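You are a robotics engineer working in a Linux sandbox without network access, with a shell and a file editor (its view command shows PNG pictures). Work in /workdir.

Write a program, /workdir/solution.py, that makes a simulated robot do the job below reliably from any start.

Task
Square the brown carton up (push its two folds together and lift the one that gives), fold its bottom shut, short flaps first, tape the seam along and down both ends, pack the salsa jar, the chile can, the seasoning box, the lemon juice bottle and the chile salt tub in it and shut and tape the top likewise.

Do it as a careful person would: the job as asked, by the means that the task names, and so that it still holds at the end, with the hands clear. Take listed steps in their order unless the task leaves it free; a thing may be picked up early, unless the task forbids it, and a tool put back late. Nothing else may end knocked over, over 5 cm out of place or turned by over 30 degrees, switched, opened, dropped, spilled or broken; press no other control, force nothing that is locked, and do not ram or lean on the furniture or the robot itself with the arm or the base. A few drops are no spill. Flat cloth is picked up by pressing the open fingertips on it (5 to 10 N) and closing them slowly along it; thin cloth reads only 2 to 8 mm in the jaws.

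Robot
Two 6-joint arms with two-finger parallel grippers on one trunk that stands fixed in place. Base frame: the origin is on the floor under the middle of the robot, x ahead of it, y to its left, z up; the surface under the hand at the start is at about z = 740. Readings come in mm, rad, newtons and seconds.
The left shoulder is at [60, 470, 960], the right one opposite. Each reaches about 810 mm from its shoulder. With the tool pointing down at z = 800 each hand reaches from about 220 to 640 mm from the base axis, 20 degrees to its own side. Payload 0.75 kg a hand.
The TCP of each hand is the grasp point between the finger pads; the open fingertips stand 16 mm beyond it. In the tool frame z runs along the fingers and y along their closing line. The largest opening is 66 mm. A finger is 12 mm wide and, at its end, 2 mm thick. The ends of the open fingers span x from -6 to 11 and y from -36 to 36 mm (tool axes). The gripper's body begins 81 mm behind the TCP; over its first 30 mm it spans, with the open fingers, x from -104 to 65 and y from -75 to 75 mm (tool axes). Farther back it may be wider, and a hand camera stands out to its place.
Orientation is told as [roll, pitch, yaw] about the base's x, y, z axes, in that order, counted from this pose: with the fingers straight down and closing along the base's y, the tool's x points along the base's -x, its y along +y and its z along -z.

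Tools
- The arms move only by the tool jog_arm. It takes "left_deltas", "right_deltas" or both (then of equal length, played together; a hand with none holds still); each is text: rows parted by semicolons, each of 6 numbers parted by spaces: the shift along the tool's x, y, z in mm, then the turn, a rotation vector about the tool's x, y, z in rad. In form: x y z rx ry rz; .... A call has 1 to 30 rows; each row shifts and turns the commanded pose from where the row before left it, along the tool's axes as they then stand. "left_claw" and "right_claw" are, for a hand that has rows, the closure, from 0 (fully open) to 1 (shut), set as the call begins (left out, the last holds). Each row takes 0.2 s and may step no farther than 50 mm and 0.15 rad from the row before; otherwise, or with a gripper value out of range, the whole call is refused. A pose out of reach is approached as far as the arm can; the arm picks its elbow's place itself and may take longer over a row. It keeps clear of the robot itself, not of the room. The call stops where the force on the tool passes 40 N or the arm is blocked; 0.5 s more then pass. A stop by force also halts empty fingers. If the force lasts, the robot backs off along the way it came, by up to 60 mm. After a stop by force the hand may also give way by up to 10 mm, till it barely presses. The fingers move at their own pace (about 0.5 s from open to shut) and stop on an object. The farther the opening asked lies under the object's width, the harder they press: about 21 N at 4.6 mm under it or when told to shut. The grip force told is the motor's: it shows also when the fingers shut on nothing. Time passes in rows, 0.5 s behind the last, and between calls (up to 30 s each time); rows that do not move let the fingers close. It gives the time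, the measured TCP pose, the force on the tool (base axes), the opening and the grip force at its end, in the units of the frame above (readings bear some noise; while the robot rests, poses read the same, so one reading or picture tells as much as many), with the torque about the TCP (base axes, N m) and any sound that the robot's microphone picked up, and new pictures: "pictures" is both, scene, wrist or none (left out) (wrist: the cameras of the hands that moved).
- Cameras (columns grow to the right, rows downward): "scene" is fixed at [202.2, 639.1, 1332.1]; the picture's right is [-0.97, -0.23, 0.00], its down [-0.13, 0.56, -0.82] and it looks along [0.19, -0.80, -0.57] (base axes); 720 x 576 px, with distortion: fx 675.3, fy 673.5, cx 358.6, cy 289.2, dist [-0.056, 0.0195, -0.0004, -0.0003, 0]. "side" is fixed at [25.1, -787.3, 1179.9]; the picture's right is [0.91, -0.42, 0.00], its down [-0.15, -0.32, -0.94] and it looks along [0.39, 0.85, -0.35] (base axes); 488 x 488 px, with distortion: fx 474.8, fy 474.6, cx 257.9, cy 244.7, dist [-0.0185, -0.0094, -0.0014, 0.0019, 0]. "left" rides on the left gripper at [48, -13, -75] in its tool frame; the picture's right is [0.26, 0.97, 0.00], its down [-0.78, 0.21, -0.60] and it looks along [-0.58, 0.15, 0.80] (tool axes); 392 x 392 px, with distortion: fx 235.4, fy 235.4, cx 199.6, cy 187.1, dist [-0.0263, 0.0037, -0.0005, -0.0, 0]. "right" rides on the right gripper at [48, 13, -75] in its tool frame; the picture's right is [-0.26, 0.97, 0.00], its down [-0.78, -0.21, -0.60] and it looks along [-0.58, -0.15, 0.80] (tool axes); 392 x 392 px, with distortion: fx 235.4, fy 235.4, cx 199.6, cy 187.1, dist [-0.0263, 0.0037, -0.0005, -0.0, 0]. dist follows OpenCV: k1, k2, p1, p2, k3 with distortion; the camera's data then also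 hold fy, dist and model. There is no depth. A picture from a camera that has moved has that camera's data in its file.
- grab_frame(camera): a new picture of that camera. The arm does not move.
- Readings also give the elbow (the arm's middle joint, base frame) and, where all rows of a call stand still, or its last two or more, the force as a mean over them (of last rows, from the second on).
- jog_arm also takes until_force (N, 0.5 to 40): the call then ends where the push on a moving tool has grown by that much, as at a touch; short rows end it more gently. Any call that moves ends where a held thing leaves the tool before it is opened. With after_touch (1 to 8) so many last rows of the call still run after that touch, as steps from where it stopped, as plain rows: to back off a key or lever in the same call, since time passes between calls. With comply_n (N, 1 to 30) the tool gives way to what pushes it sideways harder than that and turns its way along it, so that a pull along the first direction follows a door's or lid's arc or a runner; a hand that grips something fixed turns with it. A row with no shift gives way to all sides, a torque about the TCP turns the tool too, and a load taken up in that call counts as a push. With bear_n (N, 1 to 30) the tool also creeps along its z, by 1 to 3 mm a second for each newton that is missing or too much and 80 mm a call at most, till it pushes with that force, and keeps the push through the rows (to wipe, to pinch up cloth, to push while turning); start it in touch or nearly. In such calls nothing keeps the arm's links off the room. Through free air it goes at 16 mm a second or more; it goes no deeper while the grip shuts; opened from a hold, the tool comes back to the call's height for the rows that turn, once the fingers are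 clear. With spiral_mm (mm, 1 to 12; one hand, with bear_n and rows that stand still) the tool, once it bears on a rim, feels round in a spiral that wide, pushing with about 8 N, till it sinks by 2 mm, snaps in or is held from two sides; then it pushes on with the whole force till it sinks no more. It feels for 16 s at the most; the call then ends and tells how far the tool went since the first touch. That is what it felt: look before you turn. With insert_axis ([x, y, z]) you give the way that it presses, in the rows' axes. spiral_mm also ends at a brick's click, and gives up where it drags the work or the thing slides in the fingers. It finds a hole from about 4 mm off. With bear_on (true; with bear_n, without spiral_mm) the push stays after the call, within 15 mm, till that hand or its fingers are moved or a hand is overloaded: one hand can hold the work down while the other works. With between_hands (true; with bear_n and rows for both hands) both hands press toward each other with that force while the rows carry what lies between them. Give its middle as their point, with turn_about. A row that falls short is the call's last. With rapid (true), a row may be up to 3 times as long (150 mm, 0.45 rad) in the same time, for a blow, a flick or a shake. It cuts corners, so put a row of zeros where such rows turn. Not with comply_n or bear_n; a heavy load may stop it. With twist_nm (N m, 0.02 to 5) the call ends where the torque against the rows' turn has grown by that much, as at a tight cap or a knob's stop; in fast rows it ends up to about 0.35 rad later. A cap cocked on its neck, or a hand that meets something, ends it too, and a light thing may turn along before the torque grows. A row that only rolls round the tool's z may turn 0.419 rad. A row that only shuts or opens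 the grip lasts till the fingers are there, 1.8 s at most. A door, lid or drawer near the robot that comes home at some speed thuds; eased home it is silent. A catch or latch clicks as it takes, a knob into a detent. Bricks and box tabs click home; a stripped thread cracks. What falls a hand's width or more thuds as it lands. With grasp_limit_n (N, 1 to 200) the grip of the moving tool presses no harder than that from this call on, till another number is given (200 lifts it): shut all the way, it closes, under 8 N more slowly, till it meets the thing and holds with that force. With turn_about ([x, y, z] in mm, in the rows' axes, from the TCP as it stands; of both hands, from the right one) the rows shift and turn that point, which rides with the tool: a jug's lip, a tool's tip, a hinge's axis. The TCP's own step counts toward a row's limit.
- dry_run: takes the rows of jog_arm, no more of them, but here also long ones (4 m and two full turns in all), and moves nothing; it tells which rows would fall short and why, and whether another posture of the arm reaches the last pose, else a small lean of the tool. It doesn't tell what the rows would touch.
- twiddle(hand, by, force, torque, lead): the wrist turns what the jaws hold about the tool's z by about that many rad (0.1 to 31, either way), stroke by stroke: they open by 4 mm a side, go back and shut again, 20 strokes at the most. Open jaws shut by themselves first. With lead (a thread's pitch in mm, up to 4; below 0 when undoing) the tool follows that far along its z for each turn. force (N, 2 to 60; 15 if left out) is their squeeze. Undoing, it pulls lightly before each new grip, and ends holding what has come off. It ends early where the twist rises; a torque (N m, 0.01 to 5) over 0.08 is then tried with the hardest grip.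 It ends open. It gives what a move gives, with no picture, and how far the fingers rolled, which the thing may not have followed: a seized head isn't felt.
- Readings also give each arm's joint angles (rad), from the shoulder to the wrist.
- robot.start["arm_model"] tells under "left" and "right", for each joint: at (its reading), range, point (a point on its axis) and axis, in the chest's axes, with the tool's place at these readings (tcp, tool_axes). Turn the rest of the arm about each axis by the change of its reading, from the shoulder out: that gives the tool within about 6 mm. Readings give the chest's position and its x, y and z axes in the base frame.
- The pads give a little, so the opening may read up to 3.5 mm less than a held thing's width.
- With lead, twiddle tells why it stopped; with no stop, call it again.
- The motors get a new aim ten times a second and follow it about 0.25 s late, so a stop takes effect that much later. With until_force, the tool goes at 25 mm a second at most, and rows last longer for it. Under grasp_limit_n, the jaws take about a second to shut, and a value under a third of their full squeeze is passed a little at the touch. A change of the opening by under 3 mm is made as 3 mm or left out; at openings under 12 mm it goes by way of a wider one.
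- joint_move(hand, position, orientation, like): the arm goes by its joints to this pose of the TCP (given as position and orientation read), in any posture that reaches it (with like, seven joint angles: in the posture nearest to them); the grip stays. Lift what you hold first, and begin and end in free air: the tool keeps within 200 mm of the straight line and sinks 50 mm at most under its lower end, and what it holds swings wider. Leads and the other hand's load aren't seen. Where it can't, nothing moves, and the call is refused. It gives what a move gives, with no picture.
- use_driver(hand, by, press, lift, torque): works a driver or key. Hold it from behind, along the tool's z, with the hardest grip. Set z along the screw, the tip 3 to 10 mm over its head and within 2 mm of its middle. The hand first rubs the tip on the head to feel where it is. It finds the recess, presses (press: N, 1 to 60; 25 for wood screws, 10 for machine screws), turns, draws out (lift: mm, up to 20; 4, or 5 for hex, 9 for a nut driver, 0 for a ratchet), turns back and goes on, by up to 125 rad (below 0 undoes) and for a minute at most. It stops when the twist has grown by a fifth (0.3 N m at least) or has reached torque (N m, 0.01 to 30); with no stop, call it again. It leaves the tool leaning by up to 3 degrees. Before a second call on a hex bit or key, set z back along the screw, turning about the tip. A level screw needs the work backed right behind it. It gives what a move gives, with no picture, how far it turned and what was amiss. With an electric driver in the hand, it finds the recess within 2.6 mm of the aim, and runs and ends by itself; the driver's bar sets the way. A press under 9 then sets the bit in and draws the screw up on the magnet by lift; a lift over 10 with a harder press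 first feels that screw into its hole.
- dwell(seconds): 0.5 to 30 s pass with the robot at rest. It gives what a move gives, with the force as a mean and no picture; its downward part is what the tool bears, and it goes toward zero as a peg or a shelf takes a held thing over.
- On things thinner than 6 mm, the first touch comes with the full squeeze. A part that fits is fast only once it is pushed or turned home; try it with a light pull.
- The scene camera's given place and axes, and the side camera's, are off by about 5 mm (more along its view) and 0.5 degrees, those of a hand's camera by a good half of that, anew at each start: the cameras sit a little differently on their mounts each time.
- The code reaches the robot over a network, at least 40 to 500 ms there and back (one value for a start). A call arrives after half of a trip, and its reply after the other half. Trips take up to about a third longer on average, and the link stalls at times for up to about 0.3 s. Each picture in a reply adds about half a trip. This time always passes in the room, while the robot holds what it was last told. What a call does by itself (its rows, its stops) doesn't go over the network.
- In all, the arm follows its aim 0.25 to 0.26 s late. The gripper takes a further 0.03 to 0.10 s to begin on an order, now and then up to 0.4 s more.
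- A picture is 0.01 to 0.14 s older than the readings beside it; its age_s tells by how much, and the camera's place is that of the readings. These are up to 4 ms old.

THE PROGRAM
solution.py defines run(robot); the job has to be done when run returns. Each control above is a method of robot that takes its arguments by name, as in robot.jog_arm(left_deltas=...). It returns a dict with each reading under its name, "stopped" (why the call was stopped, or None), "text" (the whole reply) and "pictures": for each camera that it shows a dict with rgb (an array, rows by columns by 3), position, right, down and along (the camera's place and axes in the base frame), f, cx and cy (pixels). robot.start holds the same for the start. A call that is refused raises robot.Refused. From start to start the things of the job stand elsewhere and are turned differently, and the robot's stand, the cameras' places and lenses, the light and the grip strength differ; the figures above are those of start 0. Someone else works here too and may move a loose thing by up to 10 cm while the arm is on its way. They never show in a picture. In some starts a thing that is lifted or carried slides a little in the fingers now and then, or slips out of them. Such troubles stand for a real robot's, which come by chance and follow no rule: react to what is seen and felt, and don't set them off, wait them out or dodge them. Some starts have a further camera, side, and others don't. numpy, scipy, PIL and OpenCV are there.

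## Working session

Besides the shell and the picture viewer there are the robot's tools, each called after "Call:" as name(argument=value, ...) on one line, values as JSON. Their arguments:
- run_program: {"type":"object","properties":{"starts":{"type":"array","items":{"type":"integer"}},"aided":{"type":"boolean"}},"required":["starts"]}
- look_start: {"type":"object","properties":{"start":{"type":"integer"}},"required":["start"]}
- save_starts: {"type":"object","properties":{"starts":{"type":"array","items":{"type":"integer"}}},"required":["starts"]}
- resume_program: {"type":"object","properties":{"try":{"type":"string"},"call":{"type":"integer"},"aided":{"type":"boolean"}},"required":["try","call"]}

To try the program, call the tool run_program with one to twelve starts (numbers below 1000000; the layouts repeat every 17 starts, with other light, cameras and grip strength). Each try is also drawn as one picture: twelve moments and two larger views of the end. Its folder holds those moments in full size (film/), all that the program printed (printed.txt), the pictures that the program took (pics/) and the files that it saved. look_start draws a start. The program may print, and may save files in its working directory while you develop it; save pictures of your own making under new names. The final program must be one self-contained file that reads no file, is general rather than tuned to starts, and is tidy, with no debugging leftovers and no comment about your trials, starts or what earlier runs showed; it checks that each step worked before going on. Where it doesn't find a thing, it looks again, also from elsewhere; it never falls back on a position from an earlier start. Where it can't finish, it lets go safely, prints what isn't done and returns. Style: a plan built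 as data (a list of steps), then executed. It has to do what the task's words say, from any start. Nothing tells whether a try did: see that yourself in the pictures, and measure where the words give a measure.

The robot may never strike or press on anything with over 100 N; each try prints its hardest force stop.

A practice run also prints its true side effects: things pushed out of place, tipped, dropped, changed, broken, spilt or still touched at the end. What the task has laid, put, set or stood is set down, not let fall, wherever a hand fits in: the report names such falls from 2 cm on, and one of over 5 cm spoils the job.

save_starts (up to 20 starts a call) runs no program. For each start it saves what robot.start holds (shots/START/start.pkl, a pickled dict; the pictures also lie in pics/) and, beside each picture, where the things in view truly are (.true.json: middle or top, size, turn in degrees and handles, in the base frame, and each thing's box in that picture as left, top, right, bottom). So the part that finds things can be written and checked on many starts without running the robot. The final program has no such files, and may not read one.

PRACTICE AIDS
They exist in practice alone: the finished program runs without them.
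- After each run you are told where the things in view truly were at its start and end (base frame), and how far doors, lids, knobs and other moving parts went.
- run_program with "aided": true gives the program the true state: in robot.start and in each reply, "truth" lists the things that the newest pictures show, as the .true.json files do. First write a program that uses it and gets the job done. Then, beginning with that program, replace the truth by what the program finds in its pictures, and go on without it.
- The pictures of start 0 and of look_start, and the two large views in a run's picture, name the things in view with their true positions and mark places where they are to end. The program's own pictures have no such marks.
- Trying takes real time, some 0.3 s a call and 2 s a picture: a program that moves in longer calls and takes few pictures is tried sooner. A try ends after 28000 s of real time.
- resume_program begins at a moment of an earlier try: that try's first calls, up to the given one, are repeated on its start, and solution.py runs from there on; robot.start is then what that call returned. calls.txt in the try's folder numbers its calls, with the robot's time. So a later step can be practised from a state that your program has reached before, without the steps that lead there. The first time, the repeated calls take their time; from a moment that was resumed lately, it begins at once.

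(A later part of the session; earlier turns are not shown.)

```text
truly, at the start (base frame, mm): brown carton middle [331.0, -124.0, 742.0], turned -75.0 degrees; salsa jar middle [337.0, 125.0, 778.0], turned 111.0 degrees; brown carton inside top [286.0, -136.0, 813.0], turned -75.0 degrees; chile can middle [503.0, 139.0, 770.0], turned -70.0 degrees; seasoning box middle [467.0, 63.0, 779.0], turned 13.0 degrees; lemon juice bottle middle [550.0, -254.0, 782.0], turned -1.0 degrees; chile salt tub middle [576.0, -130.0, 781.0], turned 99.0 degrees; brown carton left top flap middle [404.0, -68.0, 748.0], turned to 0.0 degrees (shut 90.0, open 0.0); brown carton back top flap middle [453.0, -236.0, 751.0], turned to 0.0 degrees (shut 90.0, open 0.0); brown carton back wall middle [368.0, -259.0, 751.0], turned to 178.0 degrees (shut 90.0, open 0.0); brown carton left wall middle [322.0, -90.0, 748.0], turned to 2.0 degrees (shut 90.0, open 0.0); brown carton right wall middle [377.0, -293.0, 744.0], turned to 2.0 degrees (shut 90.0, open 0.0); red tape gun middle [406.0, -433.0, 769.0], turned 5.0 degrees; brown carton front top flap middle [417.0, -101.0, 742.0], turned to 0.0 degrees (shut 90.0, open 0.0); brown carton back bottom flap middle [282.0, -282.0, 751.0], turned to 0.0 degrees (shut 90.0, open 0.0); brown carton right bottom flap middle [295.0, -315.0, 744.0], turned to -0.0 degrees (shut 90.0, open 0.0)
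truly, at the end (base frame, mm): brown carton middle [383.0, 0.0, 795.0], turned -92.0 degrees; salsa jar middle [276.0, 50.0, 785.0], turned -31.0 degrees; brown carton inside top [312.0, 2.0, 748.0], turned -92.0 degrees; seasoning box middle [340.0, 0.0, 782.0], turned 178.0 degrees; lemon juice bottle middle [350.0, 56.0, 789.0], turned -33.0 degrees; chile salt tub middle [347.0, -60.0, 788.0], turned 67.0 degrees; brown carton right top flap middle [308.0, -71.0, 844.0], turned to 90.0 degrees (shut 90.0, open 0.0); brown carton left top flap middle [315.0, 71.0, 844.0], turned to 90.0 degrees (shut 90.0, open 0.0); red tape gun middle [406.0, -435.0, 769.0], turned 4.0 degrees; brown carton right wall middle [308.0, -107.0, 795.0], turned to 87.6 degrees (shut 90.0, open 0.0); brown carton left wall middle [315.0, 106.0, 795.0], turned to 87.6 degrees (shut 90.0, open 0.0); yellow pit collar middle [441.0, 465.0, 749.0], turned -90.0 degrees; white pit collar middle [491.0, 380.0, 749.0], turned -90.0 degrees; brown carton back top flap middle [275.0, -2.0, 848.0], turned to 90.3 degrees (shut 90.0, open 0.0); brown carton front top flap middle [348.0, 1.0, 848.0], turned to 90.3 degrees (shut 90.0, open 0.0); brown carton right bottom flap middle [308.0, -71.0, 745.0], turned to 89.7 degrees (shut 90.0, open 0.0)
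truly, parts that move: brown carton left top flap turns from 90 (shut) to 0 (open) degrees: 0 at the start, -49.7 to 98 on the way, 90 at the end; brown carton back top flap turns from 90 (shut) to 0 (open) degrees: 0 at the start, -3 to 90.4 on the way, 90.3 at the end; brown carton back wall turns from 90 (shut) to 0 (open) degrees: 178 at the start, 45 to 178 on the way, 92.4 at the end; brown carton left wall turns from 90 (shut) to 0 (open) degrees: 2 at the start, 2 to 135 on the way, 87.6 at the end; brown carton right wall turns from 90 (shut) to 0 (open) degrees: 2 at the start, 2 to 135 on the way, 87.6 at the end; brown carton front top flap turns from 90 (shut) to 0 (open) degrees: 0 at the start, -0.5 to 90.3 on the way, 90.3 at the end; brown carton back bottom flap turns from 90 (shut) to 0 (open) degrees: 0 at the start, -16.8 to 90.3 on the way, 90 at the end; brown carton right bottom flap turns from 90 (shut) to 0 (open) degrees: -0 at the start, -0 to 165 on the way, 89.7 at the end
The carton is packed, shut and taped.

start 213: the program ran to its end; ended at 399 s after 230 calls; force stops 1, the hardest at 44 N; side effects: kit chiles is still touched; kit mix is still touched; picture: runs/135_start213/film.png
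truly, at the start (base frame, mm): brown carton middle [385.0, 51.0, 742.0], turned -95.0 degrees; salsa jar middle [518.0, 269.0, 778.0], turned 72.0 degrees; brown carton inside top [338.0, 54.0, 813.0], turned -95.0 degrees; chile can middle [366.0, 254.0, 770.0], turned 158.0 degrees; seasoning box middle [575.0, 175.0, 779.0], turned 48.0 degrees; lemon juice bottle middle [564.0, 2.0, 782.0], turned 40.0 degrees; chile salt tub middle [543.0, -96.0, 781.0], turned 77.0 degrees; brown carton back wall middle [374.0, -89.0, 751.0], turned to 178.0 degrees (shut 90.0, open 0.0); brown carton back bottom flap middle [286.0, -82.0, 751.0], turned to 0.0 degrees (shut 90.0, open 0.0); brown carton right wall middle [372.0, -124.0, 744.0], turned to 2.0 degrees (shut 90.0, open 0.0); brown carton right bottom flap middle [287.0, -117.0, 744.0], turned to -0.0 degrees (shut 90.0, open 0.0); brown carton back top flap middle [463.0, -96.0, 751.0], turned to 0.0 degrees (shut 90.0, open 0.0); brown carton front bottom flap middle [297.0, 58.0, 742.0], turned to 0.0 degrees (shut 90.0, open 0.0); red tape gun middle [406.0, -283.0, 769.0], turned 5.0 degrees; brown carton left wall middle [388.0, 86.0, 748.0], turned to 2.0 degrees (shut 90.0, open 0.0); brown carton left bottom flap middle [303.0, 92.0, 748.0], turned to 0.0 degrees (shut 90.0, open 0.0)
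truly, at the end (base frame, mm): brown carton middle [306.0, 154.0, 742.0], turned -81.0 degrees; salsa jar middle [518.0, 269.0, 778.0], turned 72.0 degrees; brown carton inside top [259.0, 146.0, 814.0], turned -81.0 degrees; chile can middle [110.0, 293.0, 863.0], turned 37.0 degrees; seasoning box middle [108.0, 190.0, 872.0], turned 107.0 degrees; lemon juice bottle middle [564.0, 2.0, 782.0], turned 40.0 degrees; chile salt tub middle [543.0, -96.0, 781.0], turned 77.0 degrees; brown carton left wall middle [300.0, 191.0, 762.0], turned to 13.6 degrees (shut 90.0, open 0.0); red tape gun middle [406.0, -283.0, 769.0], turned 5.0 degrees; brown carton left bottom flap middle [216.0, 177.0, 762.0], turned to 0.0 degrees (shut 90.0, open 0.0); brown carton left top flap middle [384.0, 204.0, 762.0], turned to 0.1 degrees (shut 90.0, open 0.0); tall press post middle [280.0, -581.0, 790.0], turned -90.0 degrees; brown carton front bottom flap middle [218.0, 139.0, 742.0], turned to 0.0 degrees (shut 90.0, open 0.0); brown carton front top flap middle [393.0, 168.0, 742.0], turned to -0.0 degrees (shut 90.0, open 0.0); press lever middle [449.0, -513.0, 751.0], turned -90.0 degrees; short press post middle [280.0, -629.0, 778.0], turned -90.0 degrees
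truly, parts that move: brown carton back wall turns from 90 (shut) to 0 (open) degrees: 178 at the start, 140 to 178 on the way, 166.4 at the end; brown carton back bottom flap turns from 90 (shut) to 0 (open) degrees: 0 at the start, 0 to 0 on the way, 0 at the end; brown carton right wall turns from 90 (shut) to 0 (open) degrees: 2 at the start, 2 to 40 on the way, 13.6 at the end; brown carton right bottom flap turns from 90 (shut) to 0 (open) degrees: -0 at the start, -0 to -0 on the way, -0 at the end; brown carton back top flap turns from 90 (shut) to 0 (open) degrees: 0 at the start, 0 to 0 on the way, 0 at the end; brown carton front bottom flap turns from 90 (shut) to 0 (open) degrees: 0 at the start, 0 to 0 on the way, 0 at the end; brown carton left wall turns from 90 (shut) to 0 (open) degrees: 2 at the start, 2 to 40 on the way, 13.6 at the end; brown carton left bottom flap turns from 90 (shut) to 0 (open) degrees: 0 at the start, 0 to 0 on the way, 0 at the end
Trouble in the step "lift the right fold": the arm was stopped: stopped in row 3 (left hand): the force on the tool passed its limit at 44 N (the readings are from after the stop); the commanded pose is now the measured one
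Trouble in the step "push the folds together": a pose is out of reach
Trouble in the step "push the folds together": a pose is out of reach
Trouble in the step "push the folds together": a pose is out of reach
Trouble in the step "push the folds together": a pose is out of reach
Trouble in the step "push the folds together": a pose is out of reach
Trouble in the step "push the folds together": a pose is out of reach
Trouble in the step "push the folds together": a pose is out of reach
Not done: push the folds together; square the carton up; stand the carton bottom up; fold the short bottom flaps; start the long bottom flaps; fold the long bottom flaps; tape half of the bottom; turn the carton round; tape the other half of the bottom; turn the carton over; spread the top flaps; pack the salsa jar; pack the chile can; pack the seasoning box; pack the lemon juice bottle; pack the chile salt tub; fold the short top flaps; fold the far top flap over them; fold the long top flaps; tape half of the top; turn the carton round; tape the other half of the top; put the tape gun back

start 231: the program ran to its end; ended at 1029 s after 606 calls; force stops 0; side effects: none; picture: runs/135_start231/film.png
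truly, at the start (base frame, mm): brown carton middle [283.0, -6.0, 742.0], turned -103.0 degrees; salsa jar middle [244.0, 268.0, 778.0], turned -118.0 degrees; brown carton inside top [238.0, 5.0, 813.0], turned -103.0 degrees; chile can middle [374.0, 220.0, 770.0], turned -20.0 degrees; seasoning box middle [500.0, 177.0, 779.0], turned 56.0 degrees; lemon juice bottle middle [463.0, -61.0, 782.0], turned -45.0 degrees; chile salt tub middle [539.0, 11.0, 781.0], turned -51.0 degrees; brown carton back top flap middle [338.0, -162.0, 751.0], turned to 0.0 degrees (shut 90.0, open 0.0); brown carton back wall middle [251.0, -142.0, 751.0], turned to 178.0 degrees (shut 90.0, open 0.0); brown carton right top flap middle [326.0, -196.0, 744.0], turned to -0.0 degrees (shut 90.0, open 0.0); brown carton front top flap middle [370.0, -26.0, 742.0], turned to 0.0 degrees (shut 90.0, open 0.0); brown carton right wall middle [243.0, -176.0, 744.0], turned to 2.0 degrees (shut 90.0, open 0.0); brown carton left top flap middle [374.0, 9.0, 748.0], turned to 0.0 degrees (shut 90.0, open 0.0); brown carton left wall middle [291.0, 28.0, 748.0], turned to 2.0 degrees (shut 90.0, open 0.0); brown carton back bottom flap middle [165.0, -122.0, 751.0], turned to 0.0 degrees (shut 90.0, open 0.0); brown carton right bottom flap middle [161.0, -157.0, 744.0], turned to -0.0 degrees (shut 90.0, open 0.0)
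truly, at the end (base frame, mm): brown carton middle [380.0, 5.0, 795.0], turned -92.0 degrees; seasoning box middle [332.0, 2.0, 782.0], turned 177.0 degrees; lemon juice bottle middle [349.0, 64.0, 789.0], turned -151.0 degrees; chile salt tub middle [342.0, -53.0, 788.0], turned -44.0 degrees; red tape gun middle [356.0, -328.0, 769.0], turned 4.0 degrees; brown carton right top flap middle [305.0, -64.0, 844.0], turned to 90.0 degrees (shut 90.0, open 0.0); brown carton left top flap middle [310.0, 78.0, 844.0], turned to 90.0 degrees (shut 90.0, open 0.0); brown carton right wall middle [305.0, -100.0, 795.0], turned to 89.4 degrees (shut 90.0, open 0.0); brown carton left wall middle [311.0, 114.0, 795.0], turned to 89.4 degrees (shut 90.0, open 0.0); white pit collar middle [441.0, 480.0, 749.0], turned -90.0 degrees; brown carton back top flap middle [272.0, 7.0, 848.0], turned to 90.3 degrees (shut 90.0, open 0.0); brown carton front top flap middle [344.0, 6.0, 848.0], turned to 90.3 degrees (shut 90.0, open 0.0); bamboo stake middle [592.0, 420.0, 852.0], turned -90.0 degrees; yellow pit collar middle [391.0, 565.0, 749.0], turned -90.0 degrees; press lever middle [399.0, -563.0, 751.0], turned -90.0 degrees; tall press post middle [230.0, -631.0, 790.0], turned -90.0 degrees
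truly, parts that move: brown carton back top flap turns from 90 (shut) to 0 (open) degrees: 0 at the start, -1.8 to 90.4 on the way, 90.3 at the end; brown carton back wall turns from 90 (shut) to 0 (open) degrees: 178 at the start, 45 to 178 on the way, 90.6 at the end; brown carton right top flap turns from 90 (shut) to 0 (open) degrees: -0 at the start, -48.6 to 98.4 on the way, 90 at the end; brown carton front top flap turns from 90 (shut) to 0 (open) degrees: 0 at the start, -0.3 to 90.3 on the way, 90.3 at the end; brown carton right wall turns from 90 (shut) to 0 (open) degrees: 2 at the start, 2 to 135 on the way, 89.4 at the end; brown carton left top flap turns from 90 (shut) to 0 (open) degrees: 0 at the start, -49.2 to 97.9 on the way, 90 at the end; brown carton left wall turns from 90 (shut) to 0 (open) degrees: 2 at the start, 2 to 135 on the way, 89.4 at the end; brown carton back bottom flap turns from 90 (shut) to 0 (open) degrees: 0 at the start, -15 to 90.3 on the way, 90 at the end
Trouble in the step "tape the other half of the bottom": the arm was stopped: stopped in row 6 (right hand): the held thing left the tool; the commanded pose is now the measured one
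The carton is packed, shut and taped.

start 249: the program ran to its end; ended at 1239 s after 688 calls; force stops 0; side effects: none; picture: runs/135_start249/film.png
truly, at the start (base frame, mm): brown carton middle [299.0, 23.0, 742.0], turned -104.0 degrees; salsa jar middle [526.0, -11.0, 778.0], turned -179.0 degrees; brown carton inside top [253.0, 34.0, 813.0], turned -104.0 degrees; chile can middle [291.0, 221.0, 770.0], turned -60.0 degrees; seasoning box middle [494.0, 166.0, 779.0], turned 58.0 degrees; lemon juice bottle middle [457.0, -91.0, 782.0], turned 27.0 degrees; chile salt tub middle [512.0, -211.0, 781.0], turned 175.0 degrees; brown carton back top flap middle [352.0, -134.0, 751.0], turned to 0.0 degrees (shut 90.0, open 0.0); brown carton back wall middle [265.0, -113.0, 751.0], turned to 178.0 degrees (shut 90.0, open 0.0); brown carton right top flap middle [340.0, -167.0, 744.0], turned to -0.0 degrees (shut 90.0, open 0.0); brown carton front top flap middle [385.0, 2.0, 742.0], turned to 0.0 degrees (shut 90.0, open 0.0); brown carton right wall middle [257.0, -147.0, 744.0], turned to 2.0 degrees (shut 90.0, open 0.0); brown carton left top flap middle [390.0, 37.0, 748.0], turned to 0.0 degrees (shut 90.0, open 0.0); brown carton left wall middle [307.0, 57.0, 748.0], turned to 2.0 degrees (shut 90.0, open 0.0); brown carton back bottom flap middle [179.0, -92.0, 751.0], turned to 0.0 degrees (shut 90.0, open 0.0); bamboo stake middle [592.0, 420.0, 852.0], turned -90.0 degrees
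truly, at the end (base frame, mm): brown carton middle [389.0, -8.0, 795.0], turned -93.0 degrees; salsa jar middle [277.0, 43.0, 785.0], turned 107.0 degrees; brown carton inside top [317.0, -4.0, 748.0], turned -93.0 degrees; chile can middle [274.0, -48.0, 777.0], turned -143.0 degrees; seasoning box middle [341.0, -7.0, 782.0], turned 176.0 degrees; lemon juice bottle middle [349.0, -65.0, 789.0], turned 30.0 degrees; chile salt tub middle [358.0, 50.0, 788.0], turned 132.0 degrees; red tape gun middle [356.0, -330.0, 769.0], turned 4.0 degrees; brown carton right top flap middle [313.0, -76.0, 844.0], turned to 90.0 degrees (shut 90.0, open 0.0); brown carton right wall middle [311.0, -112.0, 795.0], turned to 89.0 degrees (shut 90.0, open 0.0); brown carton left top flap middle [321.0, 66.0, 844.0], turned to 90.0 degrees (shut 90.0, open 0.0); brown carton left wall middle [322.0, 102.0, 795.0], turned to 89.0 degrees (shut 90.0, open 0.0); brown carton back top flap middle [281.0, -4.0, 848.0], turned to 90.3 degrees (shut 90.0, open 0.0); white pit collar middle [441.0, 480.0, 749.0], turned -90.0 degrees; brown carton front top flap middle [353.0, -6.0, 848.0], turned to 90.3 degrees (shut 90.0, open 0.0); bamboo stake middle [592.0, 420.0, 852.0], turned -90.0 degrees
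truly, parts that move: brown carton back top flap turns from 90 (shut) to 0 (open) degrees: 0 at the start, -2.3 to 90.4 on the way, 90.3 at the end; brown carton back wall turns from 90 (shut) to 0 (open) degrees: 178 at the start, 45 to 178 on the way, 91 at the end; brown carton right top flap turns from 90 (shut) to 0 (open) degrees: -0 at the start, -49.2 to 98.1 on the way, 90 at the end; brown carton front top flap turns from 90 (shut) to 0 (open) degrees: 0 at the start, -0.3 to 90.3 on the way, 90.3 at the end; brown carton right wall turns from 90 (shut) to 0 (open) degrees: 2 at the start, 2 to 135 on the way, 89 at the end; brown carton left top flap turns from 90 (shut) to 0 (open) degrees: 0 at the start, -51.3 to 97.9 on the way, 90 at the end; brown carton left wall turns from 90 (shut) to 0 (open) degrees: 2 at the start, 2 to 135 on the way, 89 at the end; brown carton back bottom flap turns from 90 (shut) to 0 (open) degrees: 0 at the start, -9.9 to 90.3 on the way, 90 at the end
The carton is packed, shut and taped.

start 267: the program ran to its end; ended at 976 s after 577 calls; force stops 0; side effects: none; picture: runs/135_start267/film.png
truly, at the start (base frame, mm): brown carton middle [277.0, 48.0, 742.0], turned -80.0 degrees; salsa jar middle [212.0, 237.0, 778.0], turned -2.0 degrees; brown carton inside top [230.0, 40.0, 813.0], turned -80.0 degrees; chile can middle [450.0, 189.0, 770.0], turned 10.0 degrees; seasoning box middle [498.0, 93.0, 779.0], turned -68.0 degrees; lemon juice bottle middle [499.0, -65.0, 782.0], turned 57.0 degrees; chile salt tub middle [524.0, -219.0, 781.0], turned -91.0 degrees; brown carton back top flap middle [388.0, -74.0, 751.0], turned to 0.0 degrees (shut 90.0, open 0.0); brown carton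 back wall middle [300.0, -90.0, 751.0], turned to 178.0 degrees (shut 90.0, open 0.0); brown carton back bottom flap middle [213.0, -105.0, 751.0], turned to 0.0 degrees (shut 90.0, open 0.0); brown carton front top flap middle [364.0, 63.0, 742.0], turned to 0.0 degrees (shut 90.0, open 0.0); brown carton left top flap middle [354.0, 97.0, 748.0], turned to 0.0 degrees (shut 90.0, open 0.0); brown carton left wall middle [271.0, 83.0, 748.0], turned to 2.0 degrees (shut 90.0, open 0.0); brown carton front bottom flap middle [189.0, 33.0, 742.0], turned to 0.0 degrees (shut 90.0, open 0.0); brown carton left bottom flap middle [187.0, 68.0, 748.0], turned to 0.0 degrees (shut 90.0, open 0.0); red tape gun middle [356.0, -333.0, 769.0], turned 5.0 degrees
truly, at the end (base frame, mm): brown carton middle [383.0, -4.0, 795.0], turned -95.0 degrees; salsa jar middle [270.0, -44.0, 785.0], turned -97.0 degrees; brown carton inside top [312.0, 2.0, 748.0], turned -95.0 degrees; chile can middle [277.0, 43.0, 777.0], turned -95.0 degrees; seasoning box middle [338.0, -9.0, 782.0], turned 174.0 degrees; lemon juice bottle middle [342.0, -56.0, 789.0], turned -38.0 degrees; chile salt tub middle [355.0, 53.0, 788.0], turned -136.0 degrees; red tape gun middle [364.0, -331.0, 769.0], turned 5.0 degrees; brown carton right top flap middle [304.0, -71.0, 844.0], turned to 90.0 degrees (shut 90.0, open 0.0); brown carton left top flap middle [318.0, 71.0, 844.0], turned to 90.0 degrees (shut 90.0, open 0.0); brown carton right wall middle [302.0, -106.0, 795.0], turned to 88.0 degrees (shut 90.0, open 0.0); brown carton left wall middle [320.0, 107.0, 795.0], turned to 88.0 degrees (shut 90.0, open 0.0); white pit collar middle [441.0, 480.0, 749.0], turned -90.0 degrees; bamboo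 stake middle [592.0, 420.0, 852.0], turned -90.0 degrees; brown carton back top flap middle [275.0, 1.0, 848.0], turned to 90.3 degrees (shut 90.0, open 0.0); brown carton front top flap middle [348.0, -1.0, 848.0], turned to 90.3 degrees (shut 90.0, open 0.0)
truly, parts that move: brown carton back top flap turns from 90 (shut) to 0 (open) degrees: 0 at the start, -3.1 to 90.3 on the way, 90.3 at the end; brown carton back wall turns from 90 (shut) to 0 (open) degrees: 178 at the start, 45 to 178 on the way, 92 at the end; brown carton back bottom flap turns from 90 (shut) to 0 (open) degrees: 0 at the start, -16.3 to 90.3 on the way, 90 at the end; brown carton front top flap turns from 90 (shut) to 0 (open) degrees: 0 at the start, -0.3 to 90.3 on the way, 90.3 at the end; brown carton left top flap turns from 90 (shut) to 0 (open) degrees: 0 at the start, -49.8 to 97.6 on the way, 90 at the end; brown carton left wall turns from 90 (shut) to 0 (open) degrees: 2 at the start, 2 to 135 on the way, 88 at the end; brown carton front bottom flap turns from 90 (shut) to 0 (open) degrees: 0 at the start, 0 to 90.3 on the way, 90 at the end; brown carton left bottom flap turns from 90 (shut) to 0 (open) degrees: 0 at the start, 0 to 165.7 on the way, 89.7 at the end
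The carton is packed, shut and taped.

start 286: the program ran to its end; ended at 1300 s after 730 calls; force stops 0; side effects: kit salt is still touched; kit juice was dropped, not set down; lemon juice bottle was let fall 6 cm into its place; picture: runs/135_start286/film.png
truly, at the start (base frame, mm): brown carton middle [353.0, -3.0, 742.0], turned -94.0 degrees; salsa jar middle [268.0, 252.0, 778.0], turned 36.0 degrees; brown carton inside top [306.0, 0.0, 813.0], turned -94.0 degrees; chile can middle [548.0, 206.0, 770.0], turned -91.0 degrees; seasoning box middle [560.0, 72.0, 779.0], turned 2.0 degrees; lemon juice bottle middle [546.0, -39.0, 782.0], turned 98.0 degrees; chile salt tub middle [576.0, -148.0, 781.0], turned 159.0 degrees; brown carton back wall middle [342.0, -143.0, 751.0], turned to 178.0 degrees (shut 90.0, open 0.0); brown carton back bottom flap middle [254.0, -136.0, 751.0], turned to 0.0 degrees (shut 90.0, open 0.0); brown carton right wall middle [339.0, -178.0, 744.0], turned to 2.0 degrees (shut 90.0, open 0.0); brown carton back top flap middle [431.0, -149.0, 751.0], turned to 0.0 degrees (shut 90.0, open 0.0); brown carton right bottom flap middle [255.0, -171.0, 744.0], turned to -0.0 degrees (shut 90.0, open 0.0); brown carton right top flap middle [424.0, -184.0, 744.0], turned to -0.0 degrees (shut 90.0, open 0.0); brown carton front bottom flap middle [264.0, 4.0, 742.0], turned to 0.0 degrees (shut 90.0, open 0.0); brown carton left wall middle [355.0, 32.0, 748.0], turned to 2.0 degrees (shut 90.0, open 0.0); brown carton front top flap middle [441.0, -10.0, 742.0], turned to 0.0 degrees (shut 90.0, open 0.0)
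truly, at the end (base frame, mm): brown carton middle [236.0, -3.0, 795.0], turned 86.0 degrees; salsa jar middle [349.0, 35.0, 785.0], turned 63.0 degrees; brown carton inside top [308.0, -8.0, 748.0], turned 86.0 degrees; chile can middle [346.0, -56.0, 777.0], turned -104.0 degrees; seasoning box middle [284.0, -5.0, 783.0], turned 176.0 degrees; lemon juice bottle middle [601.0, -68.0, 761.0], turned 63.0 degrees; chile salt tub middle [103.0, -189.0, 874.0], turned -81.0 degrees; brown carton left top flap middle [300.0, -138.0, 868.0], turned to -48.9 degrees (shut 90.0, open 0.0); brown carton right top flap middle [316.0, 129.0, 867.0], turned to -49.9 degrees (shut 90.0, open 0.0); red tape gun middle [410.0, -331.0, 769.0], turned 3.0 degrees; brown carton left wall middle [301.0, -112.0, 795.0], turned to 87.6 degrees (shut 90.0, open 0.0); brown carton right wall middle [315.0, 102.0, 795.0], turned to 87.6 degrees (shut 90.0, open 0.0); brown carton front top flap middle [237.0, -3.0, 884.0], turned to 1.4 degrees (shut 90.0, open 0.0); brown carton back top flap middle [380.0, -7.0, 884.0], turned to -0.6 degrees (shut 90.0, open 0.0); tall press post middle [280.0, -631.0, 790.0], turned -90.0 degrees; white pit collar middle [491.0, 480.0, 749.0], turned -90.0 degrees
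truly, parts that move: brown carton back wall turns from 90 (shut) to 0 (open) degrees: 178 at the start, 45 to 178 on the way, 92.4 at the end; brown carton back bottom flap turns from 90 (shut) to 0 (open) degrees: 0 at the start, -14.6 to 90.3 on the way, 90.3 at the end; brown carton right wall turns from 90 (shut) to 0 (open) degrees: 2 at the start, 2 to 135 on the way, 87.6 at the end; brown carton back top flap turns from 90 (shut) to 0 (open) degrees: 0 at the start, -2.4 to 3.2 on the way, -0.6 at the end; brown carton right bottom flap turns from 90 (shut) to 0 (open) degrees: -0 at the start, -0 to 166.4 on the way, 89.9 at the end; brown carton right top flap turns from 90 (shut) to 0 (open) degrees: -0 at the start, -50 to 3.3 on the way, -49.9 at the end; brown carton front bottom flap turns from 90 (shut) to 0 (open) degrees: 0 at the start, 0 to 90.3 on the way, 90.3 at the end; brown carton left wall turns from 90 (shut) to 0 (open) degrees: 2 at the start, 2 to 135 on the way, 87.6 at the end
Trouble in the step "tape half of the bottom": the arm was stopped: stopped in row 10 (right hand): the held thing left the tool; the commanded pose is now the measured one
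Trouble in the step "pack the lemon juice bottle": the arm was stopped: stopped in row 5 (right hand): the held thing left the tool; the commanded pose is now the measured one
Trouble in taking stock: the fallen lemon juice bottle is out of reach
Trouble in the step "pack the lemon juice bottle": the fallen lemon juice bottle is out of reach
Trouble in taking stock: the fallen lemon juice bottle is out of reach
Trouble in the step "pack the lemon juice bottle": the fallen lemon juice bottle is out of reach
Trouble in taking stock: the fallen lemon juice bottle is out of reach
Trouble in the step "pack the lemon juice bottle": the fallen lemon juice bottle is out of reach
Trouble in taking stock: the fallen lemon juice bottle is out of reach
Trouble in the step "pack the lemon juice bottle": the fallen lemon juice bottle is out of reach
Trouble in taking stock: the fallen lemon juice bottle is out of reach
Trouble in the step "pack the lemon juice bottle": the fallen lemon juice bottle is out of reach
Trouble in taking stock: the fallen lemon juice bottle is out of reach
Trouble in the step "pack the lemon juice bottle": the fallen lemon juice bottle is out of reach
Not done: pack the lemon juice bottle; pack the chile salt tub; fold the short top flaps; fold the far top flap over them; fold the long top flaps; tape half of the top; turn the carton round; tape the other half of the top; put the tape gun back

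start 305: the program ran to its end; ended at 1256 s after 719 calls; force stops 0; side effects: none; picture: runs/135_start305/film.png
truly, at the start (base frame, mm): brown carton middle [348.0, -35.0, 742.0], turned -109.0 degrees; salsa jar middle [342.0, 240.0, 778.0], turned 89.0 degrees; brown carton inside top [303.0, -19.0, 813.0], turned -109.0 degrees; chile can middle [301.0, 152.0, 770.0], turned 11.0 degrees; seasoning box middle [465.0, 170.0, 779.0], turned 12.0 degrees; lemon juice bottle middle [534.0, -74.0, 782.0], turned -9.0 degrees; chile salt tub middle [495.0, -201.0, 781.0], turned 15.0 degrees; brown carton back wall middle [301.0, -167.0, 751.0], turned to 178.0 degrees (shut 90.0, open 0.0); brown carton back top flap middle [385.0, -196.0, 751.0], turned to 0.0 degrees (shut 90.0, open 0.0); brown carton right wall middle [290.0, -200.0, 744.0], turned to 2.0 degrees (shut 90.0, open 0.0); brown carton back bottom flap middle [218.0, -137.0, 751.0], turned to 0.0 degrees (shut 90.0, open 0.0); brown carton right top flap middle [370.0, -228.0, 744.0], turned to -0.0 degrees (shut 90.0, open 0.0); brown carton left bottom flap middle [279.0, 27.0, 748.0], turned to 0.0 degrees (shut 90.0, open 0.0); brown carton right bottom flap middle [210.0, -172.0, 744.0], turned to -0.0 degrees (shut 90.0, open 0.0); brown carton left wall middle [359.0, -2.0, 748.0], turned to 2.0 degrees (shut 90.0, open 0.0); brown carton front top flap middle [431.0, -64.0, 742.0], turned to 0.0 degrees (shut 90.0, open 0.0)
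truly, at the end (base frame, mm): brown carton middle [388.0, -10.0, 795.0], turned -96.0 degrees; salsa jar middle [274.0, -45.0, 785.0], turned 53.0 degrees; chile can middle [286.0, 43.0, 777.0], turned -76.0 degrees; seasoning box middle [341.0, -3.0, 782.0], turned 173.0 degrees; lemon juice bottle middle [346.0, -60.0, 789.0], turned 104.0 degrees; chile salt tub middle [359.0, 53.0, 788.0], turned -92.0 degrees; red tape gun middle [358.0, -382.0, 769.0], turned 7.0 degrees; brown carton right top flap middle [309.0, -74.0, 844.0], turned to 89.9 degrees (shut 90.0, open 0.0); brown carton right wall middle [305.0, -109.0, 795.0], turned to 89.5 degrees (shut 90.0, open 0.0); brown carton left top flap middle [324.0, 68.0, 844.0], turned to 89.9 degrees (shut 90.0, open 0.0); brown carton left wall middle [327.0, 103.0, 795.0], turned to 89.5 degrees (shut 90.0, open 0.0); white pit collar middle [441.0, 430.0, 749.0], turned -90.0 degrees; yellow pit collar middle [391.0, 515.0, 749.0], turned -90.0 degrees; bamboo stake middle [592.0, 370.0, 852.0], turned -90.0 degrees; brown carton back top flap middle [280.0, 0.0, 848.0], turned to 90.1 degrees (shut 90.0, open 0.0); brown carton front top flap middle [352.0, -6.0, 848.0], turned to 90.3 degrees (shut 90.0, open 0.0)
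truly, parts that move: brown carton back wall turns from 90 (shut) to 0 (open) degrees: 178 at the start, 45 to 178 on the way, 90.5 at the end; brown carton back top flap turns from 90 (shut) to 0 (open) degrees: 0 at the start, -2.1 to 90.4 on the way, 90.1 at the end; brown carton right wall turns from 90 (shut) to 0 (open) degrees: 2 at the start, 2 to 135 on the way, 89.5 at the end; brown carton back bottom flap turns from 90 (shut) to 0 (open) degrees: 0 at the start, -16.3 to 90.3 on the way, 90.1 at the end; brown carton right top flap turns from 90 (shut) to 0 (open) degrees: -0 at the start, -49.1 to 98.1 on the way, 89.9 at the end; brown carton left bottom flap turns from 90 (shut) to 0 (open) degrees: 0 at the start, 0 to 165.1 on the way, 89.8 at the end; brown carton right bottom flap turns from 90 (shut) to 0 (open) degrees: -0 at the start, -0 to 165.1 on the way, 89.8 at the end; brown carton left wall turns from 90 (shut) to 0 (open) degrees: 2 at the start, 2 to 135 on the way, 89.5 at the end
Trouble in the step "pack the lemon juice bottle": a pose is out of reach
The carton is packed, shut and taped.
```

```bash
cd /workdir && ls runs | tail -15 && wc -l src/*.py && cat src/z_plan.py src/y_recover.py
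```

```text
134_start66
134_start70
134_start71
135_start102
135_start120
135_start140
135_start159
135_start177
135_start195
135_start213
135_start231
135_start249
135_start267
135_start286
135_start305
   160 src/a_math.py
    79 src/b_kin.py
    98 src/c_view.py
   142 src/d_carton.py
   176 src/e_fit.py
   313 src/f_rig.py
   147 src/g_things.py
   199 src/h_job.py
   169 src/i_carry.py
    78 src/i_fallen.py
   171 src/j_square.py
   282 src/k_fold.py
   252 src/l_tape.py
    29 src/m_turn.py
   107 src/n_pack.py
    52 src/o_shut.py
    65 src/y_recover.py
    55 src/z_plan.py
  2574 total
PLAN = [
    ('find the carton', survey),
    ('find the tape gun and the groceries', find_things),
    ('make room on the table', clear_table),
    ('slide the flat carton into place', straighten),
    ('lift the right fold', start_fold),
    ('push the folds together', push_folds),
    ('square the carton up', square_up),
    ('stand the carton bottom up', stand_up),
    ('fold the short bottom flaps', fold_short_flaps),
    ('start the long bottom flaps', start_long_flaps),
    ('fold the long bottom flaps', fold_long_flaps),
    ('tape half of the bottom', tape_half),
    ('turn the carton round', turn_round),
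    ('tape the other half of the bottom', tape_half),
    ('turn the carton over', turn_over),
    ('spread the top flaps', spread_flaps),
    ('pack the salsa jar', pack, 'salsa jar'),
    ('pack the chile can', pack, 'chile can'),
    ('pack the seasoning box', pack, 'seasoning box'),
    ('pack the lemon juice bottle', pack, 'lemon juice bottle'),
    ('pack the chile salt tub', pack, 'chile salt tub'),
    ('fold the short top flaps', fold_short_top_flaps),
    ('fold the far top flap over them', fork_far_flap),
    ('fold the long top flaps', fold_long_flaps),
    ('tape half of the top', tape_half),
    ('turn the carton round', turn_round),
    ('tape the other half of the top', tape_half),
    ('put the tape gun back', return_gun),
]


def perform(job, name, action, *arguments):
    """Do one step, taking it up afresh when it goes wrong; tells whether it was done."""
    before = job.carton
    for attempt in range(7):
        try:
            if attempt:
                take_stock(job, before)
            action(job, *arguments)
            return True
        except Exception as trouble:
            print(f'Trouble in the step "{name}": {trouble}')
            withdraw(job)
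    return False


def run(robot):
    job = Job(robot)
    for number, step in enumerate(PLAN):
        if not perform(job, *step):
            print('Not done:', '; '.join(name for name, *_ in PLAN[number:]))
            return
    withdraw(job)
    print('The carton is packed, shut and taped.')
def let_go(job, hand):
    """Lower whatever a hand grips until it rests, open the fingers and draw the hand back."""
    rig, arm = job.rig, job.arms[hand]
    if arm.grip > 4 and arm.gap > 1.5:
        lowest = arm.points(arm.joints, arm.gap)[:, 2].min()
        for depth in np.linspace(lowest - TABLE_Z, 0, 5)[:-1]:
            if rig.joint_path(hand, line(arm.target, raised(arm.pose, -depth))):
                rig.go({hand: raised(arm.pose, -depth)}, step=5, until_force=8)
                break
        rig.claw({hand: min(arm.gap + 25, 66)})
    arm.carry([])
    for back, up in ((35, 70), (35, 30), (0, 70), (35, 0), (0, 30)):
        way = [backed(arm.pose, back), raised(backed(arm.pose, back), float(up))]
        if arm.pose[0][2] < 1000 and rig.joint_path(hand, line(arm.target, way[0]) + line(*way)):
            rig.go(*[{hand: pose} for pose in way], step=12, grasp_limit_n=200)
            return


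def free_hand(job, hand):
    """Put away what a hand carries."""
    for thing in [job.gun, *job.groceries.values()]:
        if job.arms[hand].cargo and thing.name not in job.rig.things:
            check_hold(job, hand, thing)
            lay_gun(job) if thing is job.gun else set_aside(job, hand, thing)


def withdraw(job):
    """Get both hands empty and clear of the work, as far as can be."""
    for hand in sorted(HANDS, key=lambda hand: bool(job.arms[hand].cargo)):
        for action in (free_hand, let_go):
            with contextlib.suppress(Trouble, job.rig.robot.Refused):
                action(job, hand)
    for hand in sorted(HANDS, key=lambda hand: SIDE[hand] * job.arms[hand].pose[0][1], reverse=True):
        with contextlib.suppress(Trouble, job.rig.robot.Refused):
            job.rest(hand)
            job.rig.anchor(hand)


def loose_angles(carton):
    """The angles of the carton that can change by mishap, with their ranges."""
    if abs(carton.frame[2, 1]) < 0.5:
        return {'walls': (2, 100)}
    _, along, far = standing(carton)
    if min(carton.angles[flap] for flap in upper_flaps(carton, far)) > 80:
        return {}
    walls = {'walls': (54, 104)} if carton.frame[2, 1] < 0 else {}
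    return {**walls, **dict.fromkeys(upper_flaps(carton, far), (-28, 80)), **dict.fromkeys(upper_flaps(carton, along), (-60, 100))}


def take_stock(job, before):
    """Find again what a step that went wrong may have moved; the carton may still be as it was before the step."""
    if job.site is None:
        return
    job.rig.things['carton'] += before.blocks()
    pictures = [job.rig.picture(camera) for camera in job.rig.fixed_cameras]
    pictures += job.look({hand: job.viewpoint(hand, job.carton.middle, 340) for hand in HANDS})
    fits = [job.locate(pictures, loose_angles(guess), 130, guess) for guess in (before, job.carton)]
    require(job.accept(max(fits, key=Fit.score)), 'the carton was not found again')
    for thing in [job.gun, *job.groceries.values()]:
        if thing.name not in job.rig.things:
            try:
                find_again(job, thing)
            except Trouble as trouble:
                print(f'Trouble in taking stock: {trouble}')
                withdraw(job)
```

```bash
cd /workdir && for s in 120 159 213 286; do echo "=== $s"; cat runs/135_start$s/printed.txt | tail -40; ls runs/135_start$s; ls runs/135_start$s/pics | wc -l; done
```

```text
=== 120
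Trouble in the step "tape half of the bottom": the arm was stopped: stopped in row 11 (right hand): the held thing left the tool; the commanded pose is now the measured one
Trouble in taking stock: the tape gun was not found
Trouble in the step "tape half of the bottom": a pose is out of reach
Trouble in taking stock: the tape gun was not found
Trouble in the step "tape half of the bottom": a pose is out of reach
Trouble in taking stock: the tape gun was not found
Trouble in the step "tape half of the bottom": a pose is out of reach
Trouble in taking stock: the tape gun was not found
Trouble in the step "tape half of the bottom": a pose is out of reach
Trouble in taking stock: the tape gun was not found
Trouble in the step "tape half of the bottom": a pose is out of reach
Trouble in taking stock: the tape gun was not found
Trouble in the step "tape half of the bottom": a pose is out of reach
Not done: tape half of the bottom; turn the carton round; tape the other half of the bottom; turn the carton over; spread the top flaps; pack the salsa jar; pack the chile can; pack the seasoning box; pack the lemon juice bottle; pack the chile salt tub; fold the short top flaps; fold the far top flap over them; fold the long top flaps; tape half of the top; turn the carton round; tape the other half of the top; put the tape gun back
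calls.txt
film
film.png
pics
printed.txt
solution.py
756
=== 159
Trouble in the step "tape the other half of the top": the arm was stopped: stopped in row 9 (right hand): the held thing left the tool; the commanded pose is now the measured one
Trouble in taking stock: the tape gun is out of reach
Trouble in the step "tape the other half of the top": the tape gun could not be taken
Trouble in the step "tape the other half of the top": the tape gun could not be taken
Trouble in the step "tape the other half of the top": the tape gun could not be taken
Trouble in the step "tape the other half of the top": the tape gun is out of reach
Trouble in taking stock: the tape gun is out of reach
Trouble in the step "tape the other half of the top": the tape gun is out of reach
Trouble in taking stock: the tape gun is out of reach
Trouble in the step "tape the other half of the top": the tape gun is out of reach
Not done: tape the other half of the top; put the tape gun back
calls.txt
film
film.png
pics
printed.txt
solution.py
416
=== 213
Trouble in the step "lift the right fold": the arm was stopped: stopped in row 3 (left hand): the force on the tool passed its limit at 44 N (the readings are from after the stop); the commanded pose is now the measured one
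Trouble in the step "push the folds together": a pose is out of reach
Trouble in the step "push the folds together": a pose is out of reach
Trouble in the step "push the folds together": a pose is out of reach
Trouble in the step "push the folds together": a pose is out of reach
Trouble in the step "push the folds together": a pose is out of reach
Trouble in the step "push the folds together": a pose is out of reach
Trouble in the step "push the folds together": a pose is out of reach
Not done: push the folds together; square the carton up; stand the carton bottom up; fold the short bottom flaps; start the long bottom flaps; fold the long bottom flaps; tape half of the bottom; turn the carton round; tape the other half of the bottom; turn the carton over; spread the top flaps; pack the salsa jar; pack the chile can; pack the seasoning box; pack the lemon juice bottle; pack the chile salt tub; fold the short top flaps; fold the far top flap over them; fold the long top flaps; tape half of the top; turn the carton round; tape the other half of the top; put the tape gun back
calls.txt
film
film.png
pics
printed.txt
solution.py
128
=== 286
Trouble in the step "tape half of the bottom": the arm was stopped: stopped in row 10 (right hand): the held thing left the tool; the commanded pose is now the measured one
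Trouble in the step "pack the lemon juice bottle": the arm was stopped: stopped in row 5 (right hand): the held thing left the tool; the commanded pose is now the measured one
Trouble in taking stock: the fallen lemon juice bottle is out of reach
Trouble in the step "pack the lemon juice bottle": the fallen lemon juice bottle is out of reach
Trouble in taking stock: the fallen lemon juice bottle is out of reach
Trouble in the step "pack the lemon juice bottle": the fallen lemon juice bottle is out of reach
Trouble in taking stock: the fallen lemon juice bottle is out of reach
Trouble in the step "pack the lemon juice bottle": the fallen lemon juice bottle is out of reach
Trouble in taking stock: the fallen lemon juice bottle is out of reach
Trouble in the step "pack the lemon juice bottle": the fallen lemon juice bottle is out of reach
Trouble in taking stock: the fallen lemon juice bottle is out of reach
Trouble in the step "pack the lemon juice bottle": the fallen lemon juice bottle is out of reach
Trouble in taking stock: the fallen lemon juice bottle is out of reach
Trouble in the step "pack the lemon juice bottle": the fallen lemon juice bottle is out of reach
Not done: pack the lemon juice bottle; pack the chile salt tub; fold the short top flaps; fold the far top flap over them; fold the long top flaps; tape half of the top; turn the carton round; tape the other half of the top; put the tape gun back
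calls.txt
film
film.png
pics
printed.txt
solution.py
378
```

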